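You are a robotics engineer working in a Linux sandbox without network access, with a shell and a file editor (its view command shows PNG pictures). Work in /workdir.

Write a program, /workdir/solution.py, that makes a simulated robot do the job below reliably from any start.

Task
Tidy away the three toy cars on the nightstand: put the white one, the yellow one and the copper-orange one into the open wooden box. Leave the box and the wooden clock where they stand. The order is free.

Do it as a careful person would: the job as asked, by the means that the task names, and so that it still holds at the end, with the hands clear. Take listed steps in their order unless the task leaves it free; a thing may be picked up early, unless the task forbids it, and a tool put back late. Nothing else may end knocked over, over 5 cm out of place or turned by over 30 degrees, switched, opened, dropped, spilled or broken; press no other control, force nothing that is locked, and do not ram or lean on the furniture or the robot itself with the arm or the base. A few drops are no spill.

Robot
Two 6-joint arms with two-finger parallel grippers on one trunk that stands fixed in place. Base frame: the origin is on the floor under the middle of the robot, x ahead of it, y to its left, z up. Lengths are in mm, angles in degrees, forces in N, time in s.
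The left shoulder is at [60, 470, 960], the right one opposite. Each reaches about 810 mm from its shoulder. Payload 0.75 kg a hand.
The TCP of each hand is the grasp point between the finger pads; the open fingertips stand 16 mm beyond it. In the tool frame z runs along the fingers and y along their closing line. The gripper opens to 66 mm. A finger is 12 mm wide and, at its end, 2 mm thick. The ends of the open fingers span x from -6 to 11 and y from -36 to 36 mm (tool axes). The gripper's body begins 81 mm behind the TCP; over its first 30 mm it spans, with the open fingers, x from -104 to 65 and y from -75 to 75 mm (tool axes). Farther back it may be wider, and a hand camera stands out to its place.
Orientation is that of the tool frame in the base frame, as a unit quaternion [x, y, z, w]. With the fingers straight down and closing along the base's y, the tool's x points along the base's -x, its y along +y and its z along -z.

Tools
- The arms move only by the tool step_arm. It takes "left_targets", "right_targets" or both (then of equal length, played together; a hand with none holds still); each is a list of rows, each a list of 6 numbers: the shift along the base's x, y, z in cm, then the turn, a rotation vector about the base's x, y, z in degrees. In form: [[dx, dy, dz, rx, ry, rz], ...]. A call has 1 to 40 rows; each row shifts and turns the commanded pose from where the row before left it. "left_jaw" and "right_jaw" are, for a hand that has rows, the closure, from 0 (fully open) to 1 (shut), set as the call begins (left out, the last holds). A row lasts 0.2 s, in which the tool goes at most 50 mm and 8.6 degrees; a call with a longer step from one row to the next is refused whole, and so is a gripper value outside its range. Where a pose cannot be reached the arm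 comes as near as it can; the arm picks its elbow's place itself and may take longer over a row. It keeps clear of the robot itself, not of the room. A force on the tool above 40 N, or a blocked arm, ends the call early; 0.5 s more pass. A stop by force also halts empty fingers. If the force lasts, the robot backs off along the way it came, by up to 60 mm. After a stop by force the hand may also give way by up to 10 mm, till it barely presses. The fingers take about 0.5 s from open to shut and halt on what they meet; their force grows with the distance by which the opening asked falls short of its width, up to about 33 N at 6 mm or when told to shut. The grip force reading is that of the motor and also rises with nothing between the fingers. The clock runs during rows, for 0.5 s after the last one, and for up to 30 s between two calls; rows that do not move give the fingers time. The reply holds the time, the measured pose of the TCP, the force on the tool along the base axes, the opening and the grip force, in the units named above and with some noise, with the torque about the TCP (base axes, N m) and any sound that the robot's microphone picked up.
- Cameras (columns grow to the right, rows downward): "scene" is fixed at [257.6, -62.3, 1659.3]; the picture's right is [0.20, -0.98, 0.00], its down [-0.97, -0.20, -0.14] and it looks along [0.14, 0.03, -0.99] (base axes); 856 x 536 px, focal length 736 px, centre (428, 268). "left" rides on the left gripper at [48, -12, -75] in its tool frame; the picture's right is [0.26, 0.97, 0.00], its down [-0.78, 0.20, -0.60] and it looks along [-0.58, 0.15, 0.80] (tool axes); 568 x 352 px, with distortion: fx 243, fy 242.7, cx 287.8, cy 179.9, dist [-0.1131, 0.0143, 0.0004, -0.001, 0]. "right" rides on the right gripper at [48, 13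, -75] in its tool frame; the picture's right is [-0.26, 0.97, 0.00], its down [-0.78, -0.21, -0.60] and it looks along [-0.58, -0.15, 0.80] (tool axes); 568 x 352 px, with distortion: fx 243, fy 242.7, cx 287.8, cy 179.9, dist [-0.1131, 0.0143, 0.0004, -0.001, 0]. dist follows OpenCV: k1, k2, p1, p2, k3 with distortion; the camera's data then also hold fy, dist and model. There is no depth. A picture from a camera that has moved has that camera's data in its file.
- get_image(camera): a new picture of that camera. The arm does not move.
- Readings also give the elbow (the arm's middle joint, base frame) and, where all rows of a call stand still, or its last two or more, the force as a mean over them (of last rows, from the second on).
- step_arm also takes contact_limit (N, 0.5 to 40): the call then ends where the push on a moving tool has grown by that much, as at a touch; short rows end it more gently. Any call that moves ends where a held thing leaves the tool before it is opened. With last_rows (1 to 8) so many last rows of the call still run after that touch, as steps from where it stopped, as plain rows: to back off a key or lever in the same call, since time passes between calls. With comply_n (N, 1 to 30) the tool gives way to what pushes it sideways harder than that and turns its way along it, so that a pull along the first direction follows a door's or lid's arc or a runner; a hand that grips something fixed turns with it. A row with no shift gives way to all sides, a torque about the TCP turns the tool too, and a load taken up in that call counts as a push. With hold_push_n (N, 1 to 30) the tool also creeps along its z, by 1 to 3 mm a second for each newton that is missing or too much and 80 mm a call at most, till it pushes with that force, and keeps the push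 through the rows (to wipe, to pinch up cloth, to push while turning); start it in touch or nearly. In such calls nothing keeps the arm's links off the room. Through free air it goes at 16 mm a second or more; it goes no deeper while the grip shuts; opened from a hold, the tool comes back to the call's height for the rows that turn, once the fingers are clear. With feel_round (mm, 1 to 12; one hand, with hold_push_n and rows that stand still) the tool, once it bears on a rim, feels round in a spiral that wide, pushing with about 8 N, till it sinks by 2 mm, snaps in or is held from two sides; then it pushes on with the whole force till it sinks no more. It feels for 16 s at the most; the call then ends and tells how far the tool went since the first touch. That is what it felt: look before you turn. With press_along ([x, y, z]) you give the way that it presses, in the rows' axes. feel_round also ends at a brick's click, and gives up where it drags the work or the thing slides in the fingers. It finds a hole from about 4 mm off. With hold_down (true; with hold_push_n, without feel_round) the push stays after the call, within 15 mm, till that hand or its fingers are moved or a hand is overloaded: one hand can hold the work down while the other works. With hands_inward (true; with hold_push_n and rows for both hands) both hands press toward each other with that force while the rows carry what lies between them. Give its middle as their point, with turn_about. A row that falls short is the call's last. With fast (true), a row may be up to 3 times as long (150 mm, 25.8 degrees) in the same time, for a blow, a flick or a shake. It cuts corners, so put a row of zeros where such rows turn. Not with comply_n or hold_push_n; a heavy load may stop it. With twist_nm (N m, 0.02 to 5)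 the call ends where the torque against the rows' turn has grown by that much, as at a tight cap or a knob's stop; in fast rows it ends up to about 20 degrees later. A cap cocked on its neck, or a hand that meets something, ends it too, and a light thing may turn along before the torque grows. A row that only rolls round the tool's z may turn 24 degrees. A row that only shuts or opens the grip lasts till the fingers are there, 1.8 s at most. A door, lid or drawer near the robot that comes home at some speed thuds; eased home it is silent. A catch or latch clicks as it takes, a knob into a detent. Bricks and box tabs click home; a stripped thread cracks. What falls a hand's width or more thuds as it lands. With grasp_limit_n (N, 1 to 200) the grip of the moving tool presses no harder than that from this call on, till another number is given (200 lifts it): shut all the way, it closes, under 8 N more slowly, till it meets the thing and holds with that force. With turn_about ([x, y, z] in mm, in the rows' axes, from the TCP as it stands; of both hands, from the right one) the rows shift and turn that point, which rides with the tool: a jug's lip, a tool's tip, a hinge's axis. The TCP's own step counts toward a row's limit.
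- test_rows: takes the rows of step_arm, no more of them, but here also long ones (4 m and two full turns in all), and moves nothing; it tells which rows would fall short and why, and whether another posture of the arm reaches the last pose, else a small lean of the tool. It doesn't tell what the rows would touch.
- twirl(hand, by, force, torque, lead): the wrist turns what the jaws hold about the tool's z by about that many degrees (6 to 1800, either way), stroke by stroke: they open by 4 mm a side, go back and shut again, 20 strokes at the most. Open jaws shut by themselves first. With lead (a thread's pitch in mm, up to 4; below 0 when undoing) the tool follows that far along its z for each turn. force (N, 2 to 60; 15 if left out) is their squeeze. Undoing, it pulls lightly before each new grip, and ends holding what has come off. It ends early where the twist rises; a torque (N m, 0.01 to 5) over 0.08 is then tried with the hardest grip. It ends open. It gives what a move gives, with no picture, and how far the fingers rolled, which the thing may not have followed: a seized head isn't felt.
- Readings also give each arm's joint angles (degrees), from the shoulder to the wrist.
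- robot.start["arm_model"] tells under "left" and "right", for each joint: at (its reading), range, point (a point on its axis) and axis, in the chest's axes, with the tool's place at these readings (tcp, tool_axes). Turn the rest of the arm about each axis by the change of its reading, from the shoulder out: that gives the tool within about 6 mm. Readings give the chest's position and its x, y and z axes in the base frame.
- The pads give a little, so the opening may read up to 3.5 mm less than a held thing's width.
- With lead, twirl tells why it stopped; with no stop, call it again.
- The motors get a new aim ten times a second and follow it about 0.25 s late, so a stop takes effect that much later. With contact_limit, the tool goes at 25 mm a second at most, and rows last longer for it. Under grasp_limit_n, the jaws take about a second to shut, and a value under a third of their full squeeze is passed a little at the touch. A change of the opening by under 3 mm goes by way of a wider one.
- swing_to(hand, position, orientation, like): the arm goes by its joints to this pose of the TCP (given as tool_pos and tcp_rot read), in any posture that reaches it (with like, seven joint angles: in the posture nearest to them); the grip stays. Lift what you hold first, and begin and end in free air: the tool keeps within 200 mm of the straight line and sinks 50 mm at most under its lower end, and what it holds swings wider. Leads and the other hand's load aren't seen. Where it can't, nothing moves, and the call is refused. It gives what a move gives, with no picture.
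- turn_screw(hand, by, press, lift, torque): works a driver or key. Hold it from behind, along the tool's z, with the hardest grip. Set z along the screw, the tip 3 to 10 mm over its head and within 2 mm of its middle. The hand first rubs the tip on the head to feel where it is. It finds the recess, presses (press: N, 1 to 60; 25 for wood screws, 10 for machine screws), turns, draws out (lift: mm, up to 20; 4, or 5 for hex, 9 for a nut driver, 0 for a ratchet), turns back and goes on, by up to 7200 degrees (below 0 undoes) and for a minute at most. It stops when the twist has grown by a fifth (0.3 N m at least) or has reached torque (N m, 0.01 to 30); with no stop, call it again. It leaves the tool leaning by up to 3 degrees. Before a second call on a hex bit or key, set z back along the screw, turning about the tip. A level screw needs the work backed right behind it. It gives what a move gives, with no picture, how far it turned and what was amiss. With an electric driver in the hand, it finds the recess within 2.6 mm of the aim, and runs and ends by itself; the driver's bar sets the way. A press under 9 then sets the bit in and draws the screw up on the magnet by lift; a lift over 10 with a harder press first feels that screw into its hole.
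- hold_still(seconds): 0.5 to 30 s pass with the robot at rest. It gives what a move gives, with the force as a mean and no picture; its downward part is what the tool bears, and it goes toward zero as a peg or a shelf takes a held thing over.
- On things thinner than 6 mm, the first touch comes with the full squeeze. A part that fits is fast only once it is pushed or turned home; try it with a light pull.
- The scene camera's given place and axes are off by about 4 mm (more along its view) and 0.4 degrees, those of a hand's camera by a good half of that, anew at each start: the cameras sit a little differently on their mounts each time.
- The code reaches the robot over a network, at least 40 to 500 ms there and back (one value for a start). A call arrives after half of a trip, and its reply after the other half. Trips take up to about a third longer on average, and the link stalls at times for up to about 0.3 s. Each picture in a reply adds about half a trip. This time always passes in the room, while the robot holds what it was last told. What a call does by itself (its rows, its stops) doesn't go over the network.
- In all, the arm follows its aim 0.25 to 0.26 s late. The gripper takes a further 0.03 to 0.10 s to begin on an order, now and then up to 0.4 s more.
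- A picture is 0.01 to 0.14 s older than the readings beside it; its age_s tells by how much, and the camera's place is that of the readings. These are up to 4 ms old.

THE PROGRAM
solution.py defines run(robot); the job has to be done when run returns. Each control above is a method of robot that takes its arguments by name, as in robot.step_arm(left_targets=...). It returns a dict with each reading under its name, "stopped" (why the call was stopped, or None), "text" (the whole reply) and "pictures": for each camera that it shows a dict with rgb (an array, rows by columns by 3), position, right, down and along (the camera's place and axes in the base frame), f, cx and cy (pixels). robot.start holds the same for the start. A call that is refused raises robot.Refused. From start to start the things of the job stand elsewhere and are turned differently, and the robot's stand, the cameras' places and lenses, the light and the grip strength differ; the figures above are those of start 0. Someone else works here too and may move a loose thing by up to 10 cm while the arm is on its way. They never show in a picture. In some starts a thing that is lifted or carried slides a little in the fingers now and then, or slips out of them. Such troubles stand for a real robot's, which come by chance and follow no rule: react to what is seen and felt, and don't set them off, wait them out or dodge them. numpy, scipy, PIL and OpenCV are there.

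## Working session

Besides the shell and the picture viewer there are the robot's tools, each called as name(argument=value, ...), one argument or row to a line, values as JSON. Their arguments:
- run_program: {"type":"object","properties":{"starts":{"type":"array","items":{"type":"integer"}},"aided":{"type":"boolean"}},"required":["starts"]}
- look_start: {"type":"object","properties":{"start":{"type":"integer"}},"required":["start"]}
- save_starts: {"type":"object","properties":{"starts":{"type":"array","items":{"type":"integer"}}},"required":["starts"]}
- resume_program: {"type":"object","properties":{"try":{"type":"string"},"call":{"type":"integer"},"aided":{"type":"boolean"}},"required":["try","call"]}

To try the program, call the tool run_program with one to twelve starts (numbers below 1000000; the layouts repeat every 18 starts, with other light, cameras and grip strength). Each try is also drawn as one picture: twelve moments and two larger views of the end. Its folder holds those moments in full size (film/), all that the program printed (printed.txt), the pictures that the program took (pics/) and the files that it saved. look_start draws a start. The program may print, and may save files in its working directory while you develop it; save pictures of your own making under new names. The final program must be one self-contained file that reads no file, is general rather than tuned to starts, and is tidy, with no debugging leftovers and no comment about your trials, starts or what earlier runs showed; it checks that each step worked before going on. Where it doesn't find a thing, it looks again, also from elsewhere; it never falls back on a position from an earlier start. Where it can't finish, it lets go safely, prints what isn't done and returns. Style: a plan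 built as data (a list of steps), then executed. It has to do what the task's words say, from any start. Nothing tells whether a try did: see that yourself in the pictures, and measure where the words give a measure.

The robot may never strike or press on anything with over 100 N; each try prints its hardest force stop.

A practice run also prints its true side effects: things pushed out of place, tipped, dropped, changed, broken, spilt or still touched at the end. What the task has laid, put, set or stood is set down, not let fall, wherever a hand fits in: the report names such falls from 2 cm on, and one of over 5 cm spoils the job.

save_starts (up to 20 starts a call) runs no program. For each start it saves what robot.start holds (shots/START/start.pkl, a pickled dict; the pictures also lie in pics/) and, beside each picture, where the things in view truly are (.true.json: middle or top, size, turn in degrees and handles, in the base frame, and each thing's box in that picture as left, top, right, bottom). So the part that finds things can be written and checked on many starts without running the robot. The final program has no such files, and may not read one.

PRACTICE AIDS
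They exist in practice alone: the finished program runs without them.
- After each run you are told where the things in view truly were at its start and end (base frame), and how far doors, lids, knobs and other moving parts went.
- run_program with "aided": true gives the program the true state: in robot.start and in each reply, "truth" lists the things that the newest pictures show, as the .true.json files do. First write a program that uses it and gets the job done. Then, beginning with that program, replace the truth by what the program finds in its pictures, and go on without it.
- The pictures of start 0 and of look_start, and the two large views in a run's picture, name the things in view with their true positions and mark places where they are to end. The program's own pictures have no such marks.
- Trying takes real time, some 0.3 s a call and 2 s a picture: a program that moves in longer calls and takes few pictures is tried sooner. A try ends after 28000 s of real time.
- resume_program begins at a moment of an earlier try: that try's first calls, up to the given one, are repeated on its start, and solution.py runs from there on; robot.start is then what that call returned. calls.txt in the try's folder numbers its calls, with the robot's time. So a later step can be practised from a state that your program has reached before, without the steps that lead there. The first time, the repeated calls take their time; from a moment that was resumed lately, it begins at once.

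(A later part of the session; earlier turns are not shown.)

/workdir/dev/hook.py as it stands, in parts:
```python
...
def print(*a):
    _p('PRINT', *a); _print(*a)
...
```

```bash
cd /workdir; cp solution.py dev/solution_v13_final.py; python - <<'E'
import numpy as np
R={312:((418,-136,104),[(416,-139,-75),(369,-146,-78),(479,-134,159)]),
313:((515,-127,-16),[(494,-177,-97),(548,-69,66),(503,-86,-74)]),
314:((432,-162,116),[(391,-191,-61),(487,-135,-158),(422,-151,114)]),
315:((439,202,101),[(461,179,-19),(391,211,-161),(489,235,-139)]),
316:((344,-190,0),[(352,-126,51),(343,-192,-157),(349,-249,4)]),
317:((424,-202,81),[(432,-201,72),(481,-218,72),(381,-181,110)]),
318:((455,-85,76),[(418,-50,-18),(495,-83,-10),(401,-99,163)]),
319:((459,-83,-94),[(433,-55,-132),(492,-112,143),(408,-102,173)]),
320:((416,-172,-163),[(442,-208,50),(401,-111,-113),(423,-168,23)]),
321:((425,-86,112),[(392,-106,-51),(492,-82,-9),(425,-82,119)]),
322:((424,-164,5),[(431,-107,-157),(435,-163,-3),(437,-222,-24)]),
323:((374,-148,-76),[(436,-130,27),(328,-168,103),(376,-151,91)])}
def rot(a):
    a=np.radians(a);return np.array([[np.cos(a),-np.sin(a)],[np.sin(a),np.cos(a)]])
for s,(b,cars) in R.items():
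    out=[]
    for c in cars:
        pts=np.array([(x,y) for x in(-36,36) for y in(-14,14)])@rot(c[2]).T+c[:2]
        l=(pts-b[:2])@rot(b[2])
        out.append(round(float((np.array([62,104])-np.abs(l)).min())))
    print(s,out)
E
ls runs/043_start313; cat dev/tr.sh; head -5 runs/043_start313/calls.txt
```

```text
312 [23, 23, 7]
313 [12, 2, 8]
314 [17, 6, 11]
315 [5, 21, 9]
316 [3, 22, 20]
317 [22, 17, 10]
318 [21, 29, 18]
319 [-1, 4, 18]
320 [10, 5, 17]
321 [17, 2, 21]
322 [11, 13, 15]
323 [1, 17, 20]
calls.txt
film
film.png
pics
printed.txt
solution.py
#!/bin/bash
grep -v "   off\|   gap\|\] [a-z_]*$\| clock \| route . ok.*peak 0\.[0-2]\|cal drift" /workdir/runs/$1/trace.txt | sed 's/ *[0-9]*r\]/]/' | cut -c1-${2:-150}
1 0.2 s get_image
2 9.3 s step_arm
3 12.7 s step_arm
4 16.0 s step_arm
5 16.2 s get_image
```

View /workdir/runs/043_start313/film.png

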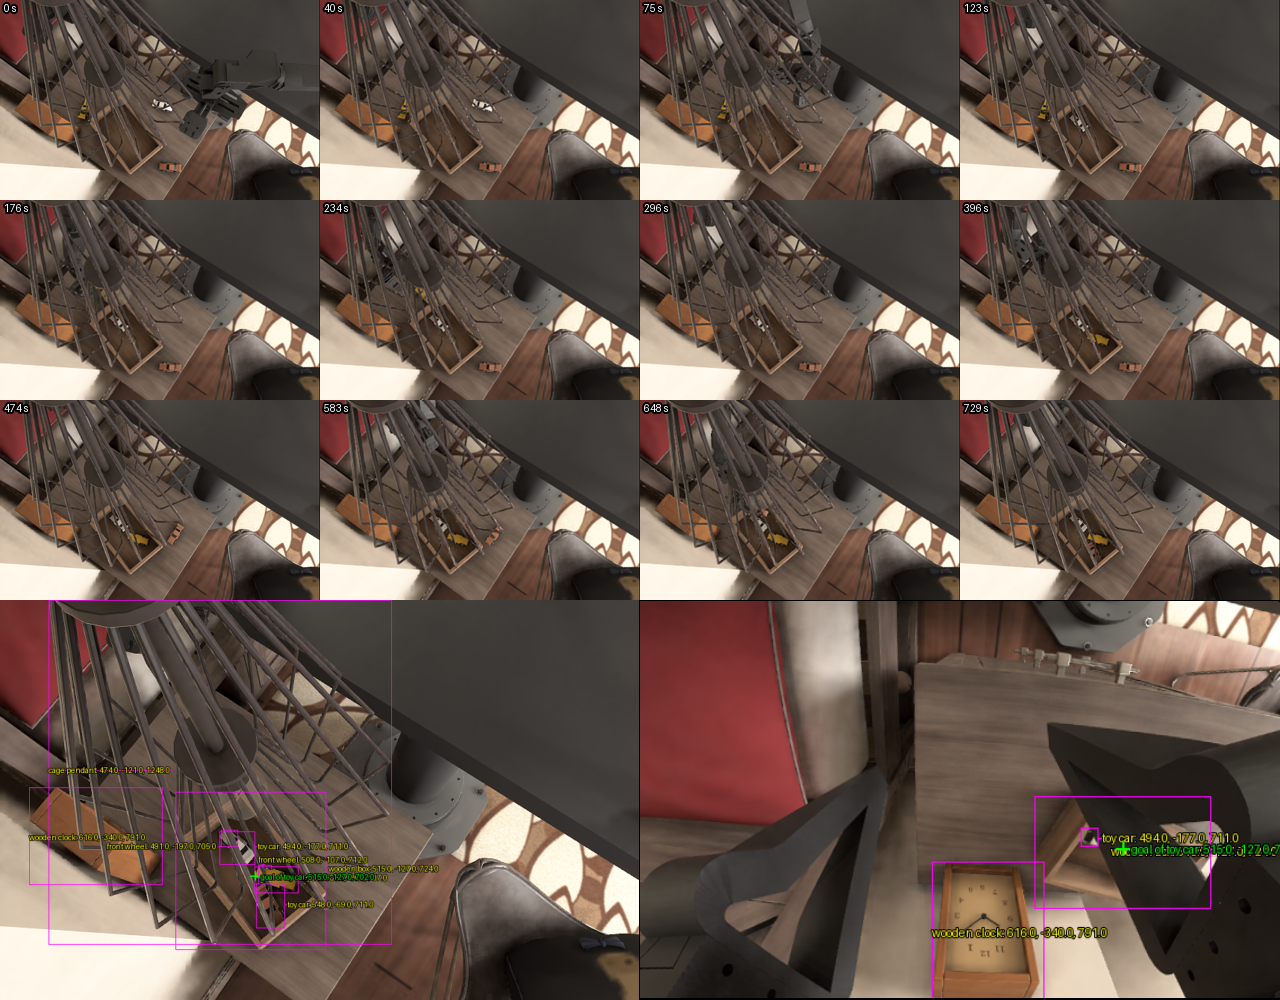

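```bash
cd /workdir; ls runs/043_start313/pics | grep png | tr '\n' ' '; echo; ls runs/043_start313/film; cat runs/043_start313/printed.txt; grep -n get_image runs/043_start313/calls.txt | awk '{printf "%s@%s ", $1,$2}'; cat dev/sheet2.py
```

```text
000_left.png 000_right.png 000_scene.png 001_scene.png 007_scene.png 008_scene.png 015_scene.png 016_right.png 019_right.png 036_right.png 058_right.png 062_scene.png 069_scene.png 070_right.png 072_right.png 090_right.png 109_right.png 112_scene.png 117_right.png 125_scene.png 126_right.png 128_right.png 146_scene.png 151_right.png 158_scene.png 159_right.png 161_right.png 180_right.png 187_right.png 209_scene.png 213_scene.png 214_left.png 216_left.png 246_left.png 250_scene.png 255_scene.png 256_right.png 258_right.png 274_right.png 277_right.png 284_right.png 307_scene.png 312_scene.png 313_right.png 315_right.png 339_right.png 365_scene.png 369_right.png 
00_0s.png
01_40s.png
02_75s.png
03_123s.png
04_176s.png
05_234s.png
06_296s.png
07_396s.png
08_474s.png
09_583s.png
10_648s.png
11_729s.png
Trouble: the yellow car slipped out of the fingers
Trouble: the right hand finds no good place in the box
All three cars are set down in the box.
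1:1@0.2 5:5@16.2 6:6@21.5 11:11@51.4 12:12@52.5 14:14@57.9 27:27@84.2 44:44@115.3 47:47@122.8 52:52@148.1 53:53@149.2 55:55@152.8 71:71@173.1 88:88@192.9 90:90@197.4 94:94@214.8 100:100@234.2 101:101@235.3 103:103@238.0 119:119@262.1 123:123@281.6 129:129@302.1 130:130@303.3 132:132@308.7 149:149@342.9 155:155@362.2 175:175@399.1 179:179@420.2 180:180@421.2 182:182@426.6 211:211@467.0 214:214@474.4 219:219@497.2 220:220@498.2 222:222@501.4 237:237@530.6 240:240@538.6 246:246@556.2 268:268@586.7 273:273@613.0 274:274@613.9 276:276@616.7 299:299@651.7 324:324@698.8 328:328@714.1 import cv2,json,numpy as np,sys
run=sys.argv[1]; ims=[]
for f in sys.argv[2:]:
    im=cv2.resize(cv2.imread(f'/workdir/runs/{run}/pics/{f}.png'),(568,352)); cv2.putText(im,f,(5,20),0,0.7,(0,255,255),2); ims.append(im)
while len(ims)%3: ims.append(ims[0]*0)
cv2.imwrite('/workdir/dev/z.png',np.vstack([np.hstack(ims[i:i+3]) for i in range(0,len(ims),3)]))
```

```bash
cd /workdir; grep -n -i "lamp" solution.py
```

```text
22:LAMP_OVER_STAND = np.array([10.0, 49.0])     # where the pendant hangs, in the nightstand's axes
23:LAMP_LOOPS = 18
24:LAMP_WIRE = np.array([[35, 1448], [155, 1150], [96, 1009], [86, 1021], [35, 1213]], float)  # radius, z
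406:def lamp_strokes(spacing):
407:    wire = np.column_stack([LAMP_WIRE[:, 0], np.zeros(len(LAMP_WIRE)), LAMP_WIRE[:, 1]])
409:    return place(turn(2, np.arange(LAMP_LOOPS) * 360 / LAMP_LOOPS), loop).reshape(-1, 2, 3)
443:    lamp: np.ndarray
515:def wire_fit(view, lamps, wires, blur):
517:    shares = view.sees(place(lamps, wires[::7].mean(1))).mean(1)
518:    return view.edge_fit(lamps, wires, blur) / (shares + 0.15)
525:    return (standing(x, y, 0, np.arange(0, 360 / LAMP_LOOPS, step)).reshape(-1, 4, 4),
526:            standing(x, y, TOP, yaws).reshape(-1, 4, 4) @ shift(*-LAMP_OVER_STAND))
531:    wires, outline = lamp_strokes(25), strokes_along(rectangle(STAND, 0), 12)
533:    lower = lamp_strokes(70)
535:    lamps, stands = room_guesses(combinations(np.arange(250, 760, 9), np.arange(-450, 450, 9)), 2.5)
536:    guesses = (best_of(lamps, wire_fit(view, lamps, lower, 4.0), 3, 25)
537:               + best_of(stands @ shift(*LAMP_OVER_STAND), view.edge_fit(stands, outline[::4], 4.0), 3, 25))
540:        lamps = room_guesses(guess[:3, 3] + around, 1.25)[0]
541:        lamp = lamps[wire_fit(view, lamps, wires, 2.5).argmax()]
542:        lamp, _ = settle(view, lamp, wires, [3, 3, 0.1, 1], (2.5,))
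543:        stands = room_guesses(lamp[:3, 3] + around, 1.25)[1]
546:        found.append((World(lamp, stand), wire_fit(view, lamp[None], wires, 1.2)[0] + 0.5 * score))
550:def cover_lamp(view, lamp):
551:    for ends in place(lamp, lamp_strokes(80).reshape(-1, 3)).reshape(-1, 2, 3):
556:        hub = place(lamp, np.vstack([ring + [0, 0, low], ring + [0, 0, high]]))
808:LAMP_OUTLINE = np.array([(0, 1005), (97, 1005), (158, 1148), (37, 1450)], float)        # radius, z
819:def lamp_distance(points):
822:    for (r, z), (dr, dz) in zip(LAMP_OUTLINE.tolist(), np.diff(LAMP_OUTLINE, axis=0).tolist()):
858:        self.obstacles = [(world.lamp, lamp_distance, 11)] + [(world.box, box_distance, 5)] * (world.box is not None)
1462:                cover_lamp(view, self.world.lamp)
```

```bash
cd /workdir; sed -n 800,1130p solution.py
```

```text
        for name, (pose, score) in find_cars(view, world, sought, area, half, roll).items() if sought else ():
            unexpected = roll not in (0, world.rolls.get(name))
            fits[name].append((pose, roll, score - 0.09 * unexpected))
    return {name: surest(some) for name, some in fits.items() if surest(some)[-1] > KNOWN_CAR}


# ---------------------------------------------------------------- keeping clear

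LAMP_OUTLINE = np.array([(0, 1005), (97, 1005), (158, 1148), (37, 1450)], float)        # radius, z
WALL = (shift(STAND[0] + 510), np.array([500.0, 3000.0, 3000.0]))                       # in the nightstand's axes
BEDPOST = (shift(130, -STAND[1] - 185), np.array([70.0, 80.0, 3000.0]))
CAR_BALLS = combinations((-23, -8, 8, 23), [0], [0], [CAR[1]])
MM_PER_DEGREE = np.array([8.0, 8.0, 6.0, 2.5, 3.5, 1.2])
RISKY_ROUTE, RISKY_LANDING = 0.8, 2.4        # the greatest risks that are taken
CALM_ROUTE = 0.25                            # a route with less risk needs no second thought
DROOP = 10.0                                 # a held car may hang so much lower than it is thought to
REACH, BOUNCE = 710.0, 24.0                  # how far from a shoulder a car can be taken, and how far one bounces


def lamp_distance(points):
    radius, height = length(points[..., :2]), points[..., 2]
    squared, inside = np.inf, True
    for (r, z), (dr, dz) in zip(LAMP_OUTLINE.tolist(), np.diff(LAMP_OUTLINE, axis=0).tolist()):
        along = np.clip(((radius - r) * dr + (height - z) * dz) / (dr * dr + dz * dz), 0, 1)
        squared = np.minimum(squared, (radius - r - along * dr) ** 2 + (height - z - along * dz) ** 2)
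        inside = inside & ((radius - r) * dz < (height - z) * dr)
    return np.where(inside, -1, 1) * np.sqrt(squared)


def box_distance(points):
    """Signed distance from the walls of the box."""
    beside = block_distance(points, BOX - BOX_WALL / 2)
    return block_distance(np.stack([beside, points[..., 2]], -1), (BOX_WALL / 2, BOX_HEIGHT))


def detour(postures, others):
    """About how many mm the arm sweeps between postures."""
    return length((postures - others) * MM_PER_DEGREE)


def spline_matrix(samples):
    """Turns ten knots into so many samples of a smooth curve from the first knot to the last."""
    return BSpline(np.clip(np.arange(-3, 11), 0, 7), np.eye(10), 3)(np.linspace(0, 7, samples))


class Space:
    """The room as one arm has to mind it. A risk is near 0 in free air and about 1 at a touch.

    Each obstacle is a pose, a signed distance in its axes, and the mm over which its risk fades.
    """

    def __init__(self, world, arm, other_arm_balls, without, failures):
        self.world, self.arm, self.failures = world, arm, failures
        back_strip = world.stand @ shift(STAND[0] - 70), (70, STAND[1], 2 * CLOCK[2])
        blocks = [(shift(*arm.drift) @ DESK[0], DESK[1], 8)]
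        blocks += [(*(back_strip if world.clock is None else (world.clock, CLOCK)), 9)]
        blocks += [(world.stand @ pose, half, 10) for pose, half in (WALL, BEDPOST)]
        blocks += [(pose, CAR, 3) for name, pose in world.cars.items() if name not in without]
        self.obstacles = [(world.lamp, lamp_distance, 11)] + [(world.box, box_distance, 5)] * (world.box is not None)
        self.obstacles += [(pose, partial(block_distance, half=half), fade) for pose, half, fade in blocks]
        balls = [*zip(*other_arm_balls), *[(arm.shoulder + height * UP, 78) for height in (-70, 15)]]
        self.obstacles += [(shift(*middle), lambda points, radius=radius: length(points) - radius, 10)
                           for middle, radius in balls]

    def ball_risk(self, middles, radii, airborne, caution=1.0):
        """The risk of sets of balls; the airborne ones among them have to clear the ground as well."""
        def square(distance, fade):
            return np.exp(np.clip(2 * (radii - distance) / (fade * caution), -30, 60)).sum(-1)

        squares = square(np.where(airborne, middles[..., 2] - self.world.ground(middles), np.inf), 6)
        centres = middles.mean(-2)
        extent = (length(middles - centres[..., None, :]) + radii).max(-1)
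        for pose, distance, fade in self.obstacles:
            near = distance(local(pose, centres)) < extent + 6 * fade * caution
            squares[near] += square(distance(local(pose, middles[near])), fade)
        return np.sqrt(squares)

    def exposure(self, poses):
        """The chance that a car which falls at these places bounces off the nightstand or out of both arms' reach."""
        points, (x, y, _) = poses[..., :3, 3], self.arm.shoulder
        margins = [*np.moveaxis(STAND - np.abs(local(self.world.stand, points)[..., :2]), -1, 0),
                   REACH - np.hypot(points[..., 0] - x, np.abs(points[..., 1]) - abs(y))]
        return 1 - np.prod(expit(0.8 + np.array(margins) / BOUNCE), 0)

    def risk(self, joints, gap, load=None, landing=False, caution=1.0):
        """The risk of postures. Load is the pose of a held car in the tool's axes; it is best kept level
        and well over the nightstand.
        """
        forearm, tool = self.arm.links(joints)
        hand = hand_balls(gap)
        parts = [(tool, hand[:FINGER_BALLS], not landing), (tool, hand[FINGER_BALLS:], True),
                 (forearm, FOREARM_BALLS, True)]
        risk = np.exp(np.minimum(-1.8 - joint_room(joints), 30))
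        if load is not None:
            parts.append((shift(0, 0, -DROOP * landing) @ tool @ load, CAR_BALLS, not landing))
            risk += 0.25 * (self.exposure(tool) + (tool @ load)[..., 2, 0] ** 2)
        return risk + np.sqrt(sum(self.ball_risk(place(pose, balls[:, :3]), balls[:, 3], airborne, caution) ** 2
                                  for pose, balls, airborne in parts))

    def rate(self, stages, gap, loads=None):
        """The greatest risk along each of many short moves near the ground, given as poses for each stage.

        A move counts as riskier if its first stage is near a posture that has failed.
        """
        joints = self.arm.joints(np.array(stages)).reshape(len(stages), -1, 6)
        risks = np.where(joint_room(joints).min(0) > 0, 0.0, np.inf)
        for stage in joints:
            left = np.flatnonzero(np.isfinite(risks))
            for some in np.array_split(left, 1 + len(left) // 1000):
                load = loads[some] if np.ndim(loads) == 3 else loads
                risks[some] = np.maximum(risks[some], self.risk(stage[some], gap, load, landing=True))
            risks[risks > RISKY_LANDING] = np.inf
        for failure in self.failures:
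            risks += 0.25 * np.exp(-(detour(joints[0], failure) / 60) ** 2)
        return risks.reshape(stages[0].shape[:-2])

    def raised(self, tools, height, lean):
        """The tool higher up, and leaning so that the wrist comes down toward the shoulder."""
        x, y, z = np.moveaxis(tools[..., :3, 3], -1, 0)
        bearing = np.degrees(np.arctan2(y - self.arm.shoulder[1], x - self.arm.shoulder[0]))
        return standing(x, y, z + height, bearing) @ turn(1, -lean) @ turn(2, -bearing) @ shift(-x, -y, -z) @ tools

    def seeds(self, start, goal):
        """Rough ways between two postures as ten knots each: straight, or by raised and drawn-in postures."""
        def via(joints, height, lean):
            found = self.arm.joints(self.raised(self.arm.tool(joints), height, lean))
            return np.clip(joints + wrap(found - joints), JOINT_LOW, JOINT_HIGH)

        ways = [(0, 0), (50, 10), (90, 10), (90, 30), (-90, 20)]
        seeds = [np.linspace(start, goal, 10)]
        for first, second, drawn_in in product(ways, ways, (0, 1)):
            ends = via(start, *first), via(goal, *second)
            middle = np.mean(ends, 0) + drawn_in * np.array([0, -20, 25, 0, 0, 0])
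            corners = np.column_stack([start, ends[0], middle, ends[1], goal])
            seeds.append(np.column_stack([np.interp(range(10), (0, 2, 4.5, 7, 9), joint) for joint in corners]))
        return np.array(seeds)

    def route(self, start, goal, gap, load=None, landing=False):
        """The clearest smooth path of postures, and its greatest risk beyond what its ends bring with them."""
        def toll(joints):
            return np.log1p(self.risk(joints, gap, load, landing, caution=1.4))

        def cost(free, span):
            knots = np.vstack([start * MM_PER_DEGREE, free.reshape(-1, 6), goal * MM_PER_DEGREE])
            tolls = toll((spline @ knots + probes) / MM_PER_DEGREE)
            steps, stiffness = np.diff(knots, axis=0), 0.03 * (len(knots) - 1) / span
            slope = span * spline.T @ ((tolls[1:] - tolls[0]).T / 0.05) / len(spline)
            slope = slope[1:-1] - 2 * stiffness * np.diff(steps, axis=0)
            return span * tolls[0].mean() + stiffness * (steps ** 2).sum(), slope.ravel()

        spline, probes, seeds = spline_matrix(40), 0.05 * np.eye(7, 6, -1)[:, None], self.seeds(start, goal)
        spans, found = detour(seeds[:, 1:], seeds[:, :-1]).sum(1) + 20, []
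        for index in np.argsort(spans * (toll(spline @ seeds).mean(1) + 0.03))[[0, 2, 6, 14]]:
            fit = minimize(cost, (seeds[index, 1:-1] * MM_PER_DEGREE).ravel(), (spans[index],), "L-BFGS-B", jac=True,
                           options={"maxfun": 70})
            path = spline_matrix(160) @ np.vstack([start, fit.x.reshape(-1, 6) / MM_PER_DEGREE, goal])
            risks = self.risk(path, gap, load, landing)
            given = np.max([risks[end] * np.clip(1.5 - detour(path, path[end]) / 50, 0, 1) for end in (0, -1)], 0)
            found.append((path, np.sqrt(max(risks ** 2 - given ** 2).clip(0))))
            if found[-1][1] < CALM_ROUTE:
                break
        return min(found, key=lambda entry: entry[1])


# ---------------------------------------------------------------- choosing where to take and leave a car

GRIP_POINT = 8.0                             # where on the fingers a car is held, as z of the tool
PICK_GAP, REST_GAP, RELEASE_GAP = 50.0, 33.0, 39.0
LIFT = 20.0                                  # the hand rises so far after taking or leaving a car
TOW_HEIGHT, LONGEST_TOW = 8.0, 220.0
STANDOFF = 60.0                              # the hand looks at a car from this far back
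HOVER = 85.0                                 # and at the box from this far above the set-down
TILTS = np.arange(-50.0, 51.0, 5.0)
BEST_TILT = -10.0                            # the hand's camera looks down the more steeply, the lower the tilt
RELAY_COST, TOO_COSTLY = 0.15, 5.0
DETOUR_COST = 0.0003                         # for each mm that a held car is moved
LIFTING_COST = 6.0                           # for lifting a car where a fall would be sure to lose it


@dataclass
class Hold:
    """A way to take a car: the gap of the fingers, how far the car's middle lies ahead of them, how high above
    the ground their tips come down, and what this way costs.
    """
    gap: float
    overhang: float = 0.0
    height: float = 0.0
    cost: float = 0.0


FIRM = Hold(PICK_GAP)                        # by the doors, the only hold by which a car is lifted
PINCHES = [Hold(gap, overhang, cost=0.2) for gap, overhang in ((62, 0), (58, -16), (58, 16), (48, -25), (48, 25))]
ROOF = Hold(0.0, height=2 * CAR[2], cost=0.4)        # shut fingers on the roof roll a car along


def gripping(points, yaw, tilt, roll, gap):
    """Poses of the tool whose fingers straddle these points of the ground, the lowest tip touching it."""
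    lean = turn(2, yaw) @ turn(0, roll) @ turn(1, -tilt) @ FINGERS_DOWN @ shift(0, 0, -GRIP_POINT)
    lowest = place(lean, combinations((-6, 6), (-gap / 2, gap / 2), [FINGER_TIP]))[..., 2].min(-1)
    return shift(points[..., 0], points[..., 1], points[..., 2] - lowest) @ lean


def load_at(tilt):
    """The pose, in the tool's axes, of a car that was gripped at this tilt."""
    return inverse(gripping(np.zeros(3), 0.0, tilt, 0.0, 0.0)) @ shift(0, 0, CAR[2])


def tilt_and_offset(load):
    """The tilt at which a held car is level, and how it is slid and turned from where load_at has it."""
    tilt = np.degrees(np.arctan(-load[2, 0] / load[0, 0]))
    offset = inverse(load_at(tilt)) @ load
    return tilt, standing(offset[0, 3], 0, 0, wrap(yaw_of(offset), 180))


def footing(cars):
    """The points of the ground under cars at these poses."""
    return cars[..., :3, 3] - CAR[2] * UP


def pitch_cost(degrees):
    """The cost of setting a car down with one end so much lower than the other."""
    return 0.03 * (degrees / 10) ** 2 + 0.01 * (degrees / 10) ** 4


def approach_cost(space, tools, tilt, gap=PICK_GAP):
    stages = [tools @ shift(0, 0, -back) for back in (0, STANDOFF / 2, STANDOFF)] + [shift(0, 0, LIFT) @ tools]
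    return space.rate(stages, gap) + 0.06 * ((tilt - BEST_TILT) / 45) ** 2


def awkwardness(hold, tilt, skew, roll):
    """The cost of fingers that are askew to a car or lean to its side.

    A pinch needs no more than room beside the car, and fingertips that shut below its hood and short of its end.
    """
    if hold is FIRM:
        return 0.1 * (skew / 15) ** 2 + 0.6 * (skew / 30) ** 4 + 0.2 * (roll / 10) ** 2 + 0.3 * (roll / 15) ** 4
    if hold is ROOF:
        return 0.1 * (roll / 20) ** 2 + 0.1 * (tilt / 50) ** 2
    tilt, skew, roll = (np.radians(np.abs(angle)) for angle in (tilt, skew, roll))
    beside = hold.gap / 2 * np.cos(skew) * np.cos(roll) - CAR[1] - (7 + 6 * np.tan(tilt)) * np.sin(skew)
    below = (12 if hold.overhang else 15) - (hold.gap / 2 + CAR[1]) * np.sin(roll)
    short = CAR[0] - abs(hold.overhang) - CAR[1] * np.tan(skew) - 30 * np.sin(roll)
    return 2.4 * (np.exp(-beside / 2.5) + np.exp(-below / 2) + np.exp(-short / 3))


def grips(space, car, hold):
    """Poses of the tool that take this car, the tilt of each, and their costs."""
    tilts, flip, skew, roll = combinations(TILTS, (0, 180), np.arange(-85, 86, 5), np.arange(-20, 21, 5)).T
    awkward = awkwardness(hold, tilts, skew, roll)
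    tilts, flip, skew, roll, awkward = (values[awkward < 2] for values in (tilts, flip, skew, roll, awkward))
    points = footing(car @ turn(2, flip) @ shift(-hold.overhang, 0, hold.height))
    tools = gripping(points, yaw_of(car) + flip + skew, tilts, roll, hold.gap)
    return tools, tilts, approach_cost(space, tools, tilts, hold.gap) + awkward + hold.cost


def unlike(postures, costs, count):
    """The indices of the cheapest postures, no two of which are near each other."""
    costs, chosen = costs.copy(), []
    while len(chosen) < count and costs.min() < TOO_COSTLY:
        chosen.append(costs.argmin())
        costs[detour(postures, postures[chosen[-1]]) < 120] = np.inf
    return chosen


@dataclass
class Rests:
    """Ways to set a car down: where it will stand, the tool there and above it, its tilt, and the cost."""
    spots: np.ndarray
    tools: np.ndarray
    hovers: np.ndarray
    tilts: np.ndarray
    costs: np.ndarray

    def __getitem__(self, which):
        return Rests(*(values[which] for values in vars(self).values()))

    def costs_after(self, tilt):
        """The costs for a car that was gripped at this tilt, or at each of several."""
        return self.costs + pitch_cost(self.tilts - np.asarray(tilt)[..., None])


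def rests_in_box(space, offset):
    """Ways to set a car down in the box: a random search that keeps the best one of each kind."""
    def rated(rows):
        x, y, yaw, tilt, roll, lean = rows.T
        spots = space.world.box @ standing(x, y, BOX_FLOOR + CAR[2], yaw)
        tools = gripping(footing(spots @ inverse(offset)), yaw_of(spots) - yaw_of(offset), tilt, roll, REST_GAP)
        stages = [space.raised(tools, HOVER * part, lean * part ** 1.5) for part in (0.05, 1, 0.35, 0.7)]
        costs = space.rate(stages, REST_GAP, load_at(tilt) @ offset) + 1.5 * pitch_cost(roll) + 0.02 * (lean / 30) ** 2
        return Rests(spots, tools, stages[1], tilt, costs)

    low, high = np.array([-42, -85, -180, -50, -22, -10]), np.array([42, 85, 180, 50, 22, 45])
    random = np.random.default_rng(0)
    rows = random.uniform(0.8 * low, 0.8 * high, (12000, 6)) * (1, 1, 1.25, 1.25, 1, 1)
    for spread in (1.0, 0.7, 0.5, 0.3, 0.0):
        rests = rated(rows)
        order = np.argsort(rests.costs)[:np.isfinite(rests.costs).sum()]
        kept = order[np.sort(np.unique(rows[order, :4] // (20, 14, 20, 25), axis=0, return_index=True)[1])[:700]]
        varied = np.repeat(rows[kept], 5, 0) + spread * random.normal(0, (7, 9, 12, 8, 7, 10), (5 * len(kept), 6))
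        varied[:, 2] = wrap(varied[:, 2])
        rows = np.vstack([rows[kept], np.clip(varied, low, high)])
    return rests[kept]


def crowding(spots, later, to_come):
    """For each spot in the box: what it adds to the cost of the cars to come, which have the later rests."""
    later = later[np.argsort(later.costs)[:400]]
    if not to_come or not len(spots) or not len(later.spots):
        return 0.0
    outline = np.vstack([combinations((-36, -18, 0, 18, 36), (-14, 14), [0]), combinations((-9, 9), (-24, 24), [0])])
    points = place(later.spots, outline)

    def costs_beside(cars):
        gaps = np.array([block_distance(local(car, points), CAR[:2]).min(-1) for car in cars])
        return later.costs + np.where(gaps > 0, 1.5 * np.exp(-np.abs(gaps) / 3), 9.0)

    costs = costs_beside(spots)
    if to_come > 1:
        second = np.argsort(costs, axis=1)[:, :48:3]
        third = np.maximum(costs[:, None], costs_beside(later.spots)[second]).min(-1)
        costs = np.take_along_axis(costs, second, 1) + third
    return costs.min(1) - costs.min()


def box_rests(spaces, to_come, offset=np.eye(4)):
    """For each hand, ways to set a car down in the box, with the cost of the room that it takes."""
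    options = {hand: rests_in_box(space, offset) for hand, space in spaces.items()}
    joined = Rests(*map(np.concatenate, zip(*(vars(rests).values() for rests in options.values()))))
    joined.costs = joined.costs + crowding(joined.spots, joined, to_come)
    owners = np.repeat(list(options), [len(rests.costs) for rests in options.values()])
    return {hand: joined[owners == hand] for hand in options}
```

```bash
cd /workdir; sed -n 1130,1560p solution.py
```

```text
    return {hand: joined[owners == hand] for hand in options}


def relays_in_box(spaces, in_box):
    """For each hand, ways to leave a car in the box, at the cost of taking it from there and setting it down."""
    onward = {hand: approach_cost(spaces[hand], rests.tools, rests.tilts) for hand, rests in in_box.items()}
    return {hand: replace(rests, costs=rests.costs + onward[hand] + 2 * RELAY_COST) for hand, rests in in_box.items()}


def relays_on_stand(spaces, in_box):
    """For each hand, ways to set a car down on the nightstand, at the cost of boxing it from there."""
    def cost_onward(choice):
        return np.min([costs[hand] + rests.costs_after(some_tilts).min(1, initial=np.inf)[:, None, None]
                       for hand, rests in choice.items()], (0, 1, 2))

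    def rests_with(onward):
        totals = {hand: costs[hand] + onward + RELAY_COST for hand in spaces}
        return {hand: Rests(spots, tools, tools @ shift(0, 0, -STANDOFF), tilts, total)[np.isfinite(total)]
                for hand, total in totals.items()}

    some_space = next(iter(spaces.values()))
    world = some_space.world
    points = world.on_stand(25, -45)
    spots = world.parked(points[~world.in_box(points)][:, None], np.arange(0, 180, 20)).reshape(-1, 4, 4)
    spots = spots[some_space.ball_risk(place(spots, CAR_BALLS[:, :3]), CAR_BALLS[:, 3], False, 2.0) < 0.15]
    lifting, some_tilts = LIFTING_COST * some_space.exposure(spots), TILTS[::2]
    spots = np.tile(np.array([spots, spots @ turn(2, 180)]), (len(some_tilts), 1, 1, 1, 1))
    tilts = np.broadcast_to(some_tilts[:, None, None], spots.shape[:3])
    tools = gripping(footing(spots), yaw_of(spots), tilts, 0.0, PICK_GAP)
    costs = {hand: approach_cost(space, tools, tilts) for hand, space in spaces.items()}
    direct = lifting + cost_onward(in_box)
    return rests_with(np.minimum(direct, RELAY_COST + cost_onward(rests_with(direct))))


@dataclass
class Move:
    """One car taken by one hand and set down in the box or, to be taken again, on the nightstand."""
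    cost: float
    car: str
    hand: str
    tilt: float
    grip: np.ndarray
    rest: Rests
    hold: Hold
    lifted: bool


def cost_of(move):
    return np.inf if move is None else move.cost


def carries(space, car, choices):
    """A few unlike moves that lift a car and carry it to one of each choice of rests."""
    arm, pose = space.arm, space.world.cars[car]
    tools, tilts, costs = grips(space, pose, FIRM)
    postures, lifting, moves = arm.joints(tools), LIFTING_COST * space.exposure(pose), []
    for rests in choices:
        onward = rests.costs_after(TILTS).min(1, initial=np.inf)[np.searchsorted(TILTS, tilts)]
        for take in unlike(postures, costs + onward, 3):
            totals = costs[take] + lifting + rests.costs_after(tilts[take])
            leave = np.argmin(totals + DETOUR_COST * detour(arm.joints(rests.hovers), postures[take]))
            moves.append(Move(totals[leave], car, arm.name, tilts[take], tools[take], rests[leave], FIRM, True))
    return moves


def towing(tools, loads, spots, height):
    """Poses of the tool, stage by stage, that go up by this height and draw a car straight to a spot."""
    cars = tools @ loads
    way, turned = (spots - cars)[..., :3, 3] * (1, 1, 0), wrap(yaw_of(spots) - yaw_of(cars), 180)
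    about_car = shift(*-cars[..., :3, 3].T) @ tools
    return [standing(*(cars[..., :3, 3] + part * way + height * UP).T, part * turned) @ about_car
            for part in np.linspace(0, 1, 10)]


def best_tow(space, car, rests, hold, tool, tilt, cost):
    """The cheapest move that begins with this grip and draws the car over the nightstand to one of these rests."""
    pose = space.world.cars[car]
    load = inverse(tool) @ pose if hold is ROOF else load_at(tilt) @ shift(hold.overhang)
    steps = inverse(tool @ load) @ rests.spots
    way, turned, spots = length(steps[:, :2, 3]), np.abs(yaw_of(steps)), rests.spots
    costs = cost + rests.costs + (DETOUR_COST + hold.cost / 200) * (way + 2 * turned)
    if hold is ROOF:
        fitting, spots = (np.abs(steps[:, 1, 3]) < 13) & (turned < 10), pose @ shift(steps[:, 0, 3])
    else:
        fitting = (np.abs(rests.tilts - tilt) <= 5) & (turned < 80)
    some = np.flatnonzero(fitting & (way < LONGEST_TOW))
    some = some[np.argsort(costs[some])[:600]]
    stages = towing(tool, load, spots[some], 0.0 if hold is ROOF else TOW_HEIGHT)
    hovers = stages[-1] @ shift(0, 0, -STANDOFF)
    costs = costs[some] + space.rate([*stages[1:], hovers], min(hold.gap, REST_GAP), load)
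    if costs.min(initial=np.inf) < TOO_COSTLY:
        rest = Rests(spots[some], stages[-1], hovers, np.full(len(some), tilt), costs)[costs.argmin()]
        return Move(rest.costs, car, space.arm.name, tilt, tool, rest, hold, False)
    return None


def tows(space, car, rests, holds, limit):
    """A few unlike moves that tow a car by one of these holds; grips that cannot stay under the limit are left out."""
    options = [(hold, tools[take], tilts[take], costs[take]) for hold in holds
               for tools, tilts, costs in [grips(space, space.world.cars[car], hold)]
               for take in unlike(space.arm.joints(tools), costs, 6 if hold is ROOF else 3)
               if costs[take] + rests.costs.min(initial=np.inf) < limit]
    return [best_tow(space, car, rests, *option) for option in sorted(options, key=lambda option: option[-1])[:6]]


# ---------------------------------------------------------------- moving a hand

TOUCH_STEP = 3.0
STRAIN = 25.0                                # N; a hand that reads more than this and stands still presses no farther
FRICTION_PLAY = 0.1                          # degrees within which a joint's friction turns round
THINNEST_HOLD = 4.0                          # the least gap of fingers that hold a car
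USUAL_OFFSETS = np.array([0.7, 0.4, 0.4, 2.0, 1.5, 2.0])     # of the joints from their readings
USUAL_DRIFT, USUAL_MISS = 9.0, 2.0           # of all that the scene camera shows, and of one edge


class Hitch(Exception):
    """A step did not work."""


def turns_between(poses):
    """The rotation vector from each pose to the next."""
    return Rotation.from_matrix(poses[1:, :3, :3] @ np.swapaxes(poses[:-1, :3, :3], 1, 2)).as_rotvec(degrees=True)


class Hand:
    """Moves one arm along postures, and knows what it holds."""

    def __init__(self, robot, name):
        self.robot, self.name, self.arm = robot, name, Arm(name, robot.start)
        self.offsets = np.zeros(6)           # by how much the joints truly differ from their readings
        self.read(robot.start)
        self.aim = self.joints               # the posture that the last command was meant to give
        self.drag = np.zeros(6)              # from -1 to 1: the way in which each joint last moved
        self.car = self.load = None          # the name of a held car, and its pose in the tool's axes
        self.way_back = None                 # the move that puts a held car back where it was taken
        self.goal = self.refuge = None       # poses of the tool: the one it is after, and one to draw back to
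        self.failures = []                   # postures of the goals that it has given up
        self.own_view = View(robot.start["pictures"][name])      # its camera in the tool's axes
        self.own_view.pose = inverse(self.tool) @ self.own_view.pose
        cover_fingers(self.own_view, np.eye(4), OPEN)

    def locate(self, read_tool):
        self.joints = self.arm.joints(shift(*self.arm.drift) @ read_tool) + self.offsets

    def read(self, reply):
        tool = shift(*reply[f"{self.name}_tool_pos"])
        tool[:3, :3] = Rotation.from_quat(reply[f"{self.name}_tcp_rot"]).as_matrix()
        self.locate(tool)
        self.gap, self.force = reply[f"{self.name}_finger_gap"], np.array(reply[f"{self.name}_force"])

    def correct(self, offsets, drift):
        self.aim, self.joints = self.aim + offsets - self.offsets, self.joints + offsets - self.offsets
        self.offsets, self.arm.drift = offsets, drift

    @property
    def tool(self):
        return self.arm.tool(self.joints)

    def play(self, postures, gap=None, drag=None):
        """One call through these postures; the drag follows from their steps unless it is given."""
        postures, drags = np.array([self.aim, *postures]), [self.drag]
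        for step in np.diff(postures, axis=0):
            drags.append(np.clip(drags[-1] + step / FRICTION_PLAY, -1, 1) if drag is None else drag)
        poses = self.arm.command(postures - self.offsets, np.array(drags))
        rows = np.hstack([np.diff(poses[:, :3, 3], axis=0) / 10, turns_between(poses)])
        pieces = 1 + np.maximum(length(rows[:, :3]) / 4.5, length(rows[:, 3:]) / 8).astype(int)
        rows = np.repeat(rows / pieces[:, None], pieces, 0)
        jaw = {} if gap is None else {f"{self.name}_jaw": 1 - gap / OPEN}
        reply = self.robot.step_arm(**{f"{self.name}_targets": rows.tolist()}, **jaw)
        self.read(reply)
        self.aim, self.drag = postures[-1], drags[-1]
        if reply["stopped"]:
            self.aim, self.drag = self.joints, np.zeros(6)
            self.read(self.robot.hold_still(seconds=0.8))
        if self.car and self.gap < THINNEST_HOLD:
            car, self.car, self.load = self.car, None, None
            raise Hitch(f"the {car} car slipped out of the fingers")
        if reply["stopped"]:
            raise Hitch(f"the {self.name} arm was stopped: {reply['stopped']}")

    def set_gap(self, gap):
        self.play([self.aim] * 4, gap)

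    def follow(self, path, pace=8.0):
        """Go along a path at so many mm a row, and correct the course after each call."""
        tools = self.arm.tool(path)
        ways = np.maximum(detour(path[1:], path[:-1]), apart(tools[1:], tools[:-1]))
        clock = np.cumsum([0, *np.maximum(ways / pace, length(turns_between(tools)) / 6)])
        ticks = np.linspace(0, clock[-1], int(clock[-1]) + 2)[1:]
        postures = np.column_stack([np.interp(ticks, clock, joint) for joint in path.T])
        for some in np.array_split(postures, 1 + len(postures) // 13):
            self.play([*some, some[-1]])
            self.aim = self.joints
            if apart(self.tool, self.arm.tool(some[-1])) > 35:
                raise Hitch(f"the {self.name} arm does not follow its path")

    def settle(self, tool, tolerance=1.5):
        """Go straight to a pose nearby, and correct until the readings agree with it."""
        goal = self.arm.joints(tool)
        if joint_room(goal) < -2:
            raise Hitch(f"the {self.name} arm does not reach there")
        for _ in range(3):
            if apart(self.tool, tool) > tolerance or length(turns_between(np.array([self.tool, tool]))) > tolerance:
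                self.follow(np.linspace(self.aim, goal, 8))
        if apart(self.tool, tool) > tolerance + 5:
            raise Hitch(f"something holds the {self.name} hand back")

    def rise(self):
        self.settle(shift(0, 0, LIFT) @ self.tool, 5.0)

    def touch(self, farthest, nearest=0.0):
        """Creep straight down until the hand stops following, and ease it off; tells whether it touched.

        Before it has gone as far as nearest, a light brush does not stop it.
        """
        start, gone, pushes = self.arm.tool(self.aim), [0.0], [self.force[2]]
        for way in np.arange(TOUCH_STEP, farthest + 2 * TOUCH_STEP, TOUCH_STEP):
            self.play([self.arm.joints(shift(0, 0, -way) @ start)])
            gone.append((start - self.tool)[2, 3])
            step, under_way = gone[-1] - gone[-2], len(gone) > 2
            stalled = under_way and gone[-1] - gone[-3] < 0.9 * TOUCH_STEP and gone[-1] > nearest - TOUCH_STEP
            strained = under_way and step < TOUCH_STEP / 6 and length(self.force) > STRAIN
            pressing = step < TOUCH_STEP / 2 and self.force[2] > max(np.median(pushes), 7) + 7
            pushes.append(self.force[2])
            if stalled or strained or pressing:
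                self.ease_off()
                return True
        self.aim = self.joints
        return False

    def ease_off(self):
        """Pull against the joints' friction, harder and harder, until the hand just comes off the ground."""
        ground, goal = self.tool[2, 3], self.arm.joints(shift(0, 0, 1) @ self.tool)
        drag = np.clip(2 * (goal - self.joints) / FRICTION_PLAY, -1, 1)
        lead = (self.arm.command(goal, drag) - self.arm.command(goal, 0 * drag))[2, 3]
        for part in np.arange(0.2, 2.2, 1.5 / max(lead, 4)):
            self.play([goal], drag=part * drag)
            if self.tool[2, 3] > ground + 0.5:
                break
        self.aim, self.drag = self.joints, min(part, 1) * drag


@dataclass
class Sighting:
    """Strokes (k x 2 x 3) of a thing, as a hand's camera and as the scene camera showed them."""
    hand: Hand
    reading: np.ndarray                      # the joint angles as they were read
    seen: np.ndarray                         # in the axes of the hand's camera
    charted: np.ndarray

    def misses(self):
        """By how many mm the ends of the charted strokes miss the seen ones, with the arm as it is corrected."""
        camera = self.hand.arm.tool(self.reading + self.hand.offsets) @ self.hand.own_view.pose
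        across = unit(np.cross(self.seen[:, :1], self.seen[:, 1:]))
        return (local(camera, self.charted) * across).sum(-1).ravel()


def reconcile(hands, sightings):
    """Find the joints' offsets and the scene camera's drift that best explain all sightings, and correct the hands."""
    def misses(errors):
        for hand, offsets in zip(hands, errors[2:].reshape(-1, 6)):
            hand.correct(offsets * USUAL_OFFSETS, np.append(errors[:2] * USUAL_DRIFT, 0.0))
        return np.concatenate([errors, *[sighting.misses() / USUAL_MISS for sighting in sightings]])

    misses(least_squares(misses, np.zeros(2 + 6 * len(hands)), loss="soft_l1", f_scale=1.5).x)


# ---------------------------------------------------------------- the steps

SURE_ROOM, SURE_BOX, SURE_CLOCK, SURE_RIM = 0.17, 0.17, 0.35, 0.09    # the least scores of a thing that is found
STRAYED, MOVED = 20.0, 36.0                  # a thing that is seen so far from its place may have moved, has moved
NEAR = 24.0                                  # the last look at a car is from this far back
DOORS_GAP = 26.6                             # what the gap reads when a car is held squarely by its doors
CABIN_GAP = 19.0                             # below this gap, a car may hang by its cabin
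ROOF_PRESS = 4.0                             # the hand aims so far below a roof that it presses on


class Job:
    """What the robot knows, and the steps that plans are made of. A step that fails raises Hitch."""

    def __init__(self, robot):
        self.robot = robot
        self.hands = {name: Hand(robot, name) for name in ("left", "right")}
        self.world, self.room_known = None, False
        self.charted = {}                    # the poses of the box and the cars at the last look from above
        self.sightings = []
        self.wood = {}                       # for each camera, the colour that the nightstand has in it
        self.done = set()                    # the cars that have been seen in the box
        self.unsettled = set()               # the cars that have been lifted and not set down since
        self.missing = set()                 # the things that the last look did not show
        self.clock_views = []                # the last picture from above, and others that the clock was sought in
        self.unseen = None                   # points of the nightstand, and for each the need to see it
        self.mirages = []                    # names and poses of cars that were not there at a closer look
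        self.tows = []                       # the names of the cars that were towed
        self.doubted_grips = []              # and of those that were let go for a poor grip
        self.doubted_places = []             # poses of things that a close look did not bear out

    # -- helpers

    def space(self, hand, *without):
        """The room as this hand has to mind it, without the car that it holds and these others."""
        other, = (other for other in self.hands.values() if other is not hand)
        return Space(self.world, hand.arm, other.arm.bulk(other.joints), {hand.car, *without}, hand.failures)

    def spaces(self, *without):
        return {name: self.space(hand, *without) for name, hand in self.hands.items()}

    def cars_to_come(self, car):
        """How many cars will need room in the box after this one."""
        return len(PAINTS) - len({car, *self.world.boxed_cars()})

    def travel(self, hand, tool, without=None, landing=False, insist=False):
        """Plan a route to a pose of the tool and follow it, the slower the tighter it is."""
        space = self.space(hand, without)
        path, risk = space.route(hand.aim, hand.arm.joints(tool), hand.gap, hand.load, landing)
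        if risk > RISKY_ROUTE and not insist:
            raise Hitch(f"the {hand.name} arm has no clear way")
        hand.follow(path, 8 + 26 / (1 + space.risk(path[1:], hand.gap, hand.load, landing) / 0.03))

    def view(self, camera):
        """A new picture, with the arms and the pendant masked."""
        view = View(self.robot.get_image(camera=camera)["pictures"][camera])
        if camera in self.hands:
            hand = self.hands[camera]
            hand.locate(view.pose @ inverse(hand.own_view.pose))
            view.pose = hand.tool @ hand.own_view.pose
            cover_fingers(view, hand.tool, hand.gap)
        for hand in self.hands.values():
            if hand.name != camera:
                view.cover_balls(*hand.arm.balls(hand.joints, hand.gap))
        if self.room_known:
            if camera == "scene":
                cover_lamp(view, self.world.lamp)
            view.wood = self.wood[camera] = wood_colour(view, self.world, self.wood.get(camera))
        return view

    def calibrate(self, hand, view, name, pose, strokes):
        """Correct the arms and the view by a charted thing that the view shows; returns the thing's corrected pose."""
        seen = inverse(view.pose) @ pose
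        if name in self.charted:
            charted = place(facing(self.charted[name], pose), strokes)
            self.sightings.append(Sighting(hand, hand.joints - hand.offsets, place(seen, strokes), charted))
            reconcile(self.hands.values(), self.sightings)
            view.pose = hand.tool @ hand.own_view.pose
        return view.pose @ seen

    def doubt(self, thing, pose):
        """Ask for a new look from above at a thing that seems to have left its place, once for each place."""
        if all(apart(pose, other) > STRAYED for other in self.doubted_places):
            self.doubted_places.append(pose)
            raise Hitch(f"the {thing} may have been moved")

    def note_car(self, name, pose, roll):
        self.world.cars[name], self.world.rolls[name] = pose, roll
        self.done = self.done | {name} if self.world.in_box(pose[:3, 3]) else self.done - {name}

    def least_score(self, name, pose):
        """The score that a car needs to be believed at this pose."""
        if any(other == name and apart(pose, mirage) < 25 for other, mirage in self.mirages):
            return CLEAR_CAR
        if self.world.in_box(pose[:3, 3]):
            return KNOWN_CAR if name in {*self.unsettled, *self.world.boxed_cars()} else CLEAR_CAR
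        return CLEAR_CAR if name in self.done else SURE_CAR

    def spot(self, view, things):
        """Search a picture for these things and note those that it shows; returns the others."""
        world, missing = self.world, set(things)
        if "box" in things:
            pose, score = find_box(view, world)
            if score > SURE_BOX:
                world.move_box(pose)
                missing.remove("box")
        if "clock" in things:
            pose, score = find_clock(self.clock_views, world)
            if score > SURE_CLOCK:
                world.clock = pose
                missing.remove("clock")
        names = [name for name in PAINTS if name in things]
        upright = [name for name in self.done if not world.rolls[name]]
        fits = [*seek_cars(view, world, names, world.stand, STAND, upright).items(),
                *[(name, car_in_place(view, world, name)) for name in names if name in world.boxed_cars()]]
        for name, (pose, roll, score) in fits:
            if name in missing and score > self.least_score(name, pose):
                self.note_car(name, pose, roll)
                missing.remove(name)
        return missing

    def sight(self, hand, name):
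        """Note a car as the hand's camera shows it near where it should be."""
        world, view = self.world, self.view(hand.name)
        expected = world.cars[name]
        fits = seek_cars(view, world, [name], expected, (MOVED + 6, MOVED + 6))
        found = name in fits and fits[name][-1] > SURE_CAR
        pose, roll, score = fits[name] if found else car_in_place(view, world, name)
        if score < (KNOWN_CAR if world.in_box(pose[:3, 3]) else SURE_CAR) or apart(pose, expected) > MOVED:
            if name in self.unsettled or name not in world.boxed_cars():
                self.mirages.append((name, expected))
                self.done.discard(name)
            raise Hitch(f"the {name} car is not where it should be")
        if name in self.charted and apart(pose, expected) > STRAYED:
            self.doubt(f"{name} car", expected)
        pose, _ = settle_car(view, world, name, pose, roll, [2, 2, 4, 1.5], [0.7], 0.5)
        pose = self.calibrate(hand, view, name, pose, strokes_along(rectangle(CAR[[1, 1]], 0), 100))
        self.note_car(name, standing(*pose[:3, 3], yaw_of(pose)), roll)
        return world.cars[name]

    def sight_load(self, hand, view, skews=(0,)):
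        """See how the held car sits in the fingers, and mask it; tells whether it was seen."""
        sags = (0, 14) if hand.gap < CABIN_GAP else (0,)
        guesses = [hand.tool @ hand.load @ standing(0, 0, -sag, skew) for sag, skew in product(sags, skews)]
        pose, score = surest([settle_car(view, self.world, hand.car, guess, self.world.rolls[hand.car],
                                         [7, 1, 4, 3, 10], (2.5, 1.4, 0.8), FAINT_GROUND) for guess in guesses])
        if score > KNOWN_CAR:
            hand.load = inverse(hand.tool) @ pose
        view.cover(place(hand.tool @ hand.load, combinations(*[(-half - 2, half + 2) for half in CAR])))
        return score > SURE_CAR

    def sight_box(self, hand, view):
        """See from close by where the box is, if enough of it is in view, and where the cars in it are."""
        world = self.world
        strokes = shown_strokes(view, world.box, BOX_STROKES)
        if len(strokes) >= 50:
            pose = settle_box(view, world.box, loose=True)
            if rim_score(view, pose) > SURE_RIM:
                self.calibrate(hand, view, "box", pose, strokes[::len(strokes) // 10])
                world.move_box(settle_box(view, world.box, loose=False))
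            else:
                self.doubt("box", world.box)
        for name in set(world.boxed_cars()) - {hand.car}:
            pose, score = find_cars(view, world, [name], world.box, BOX_INSIDE, world.rolls[name])[name]
            if score > CLEAR_CAR:
```

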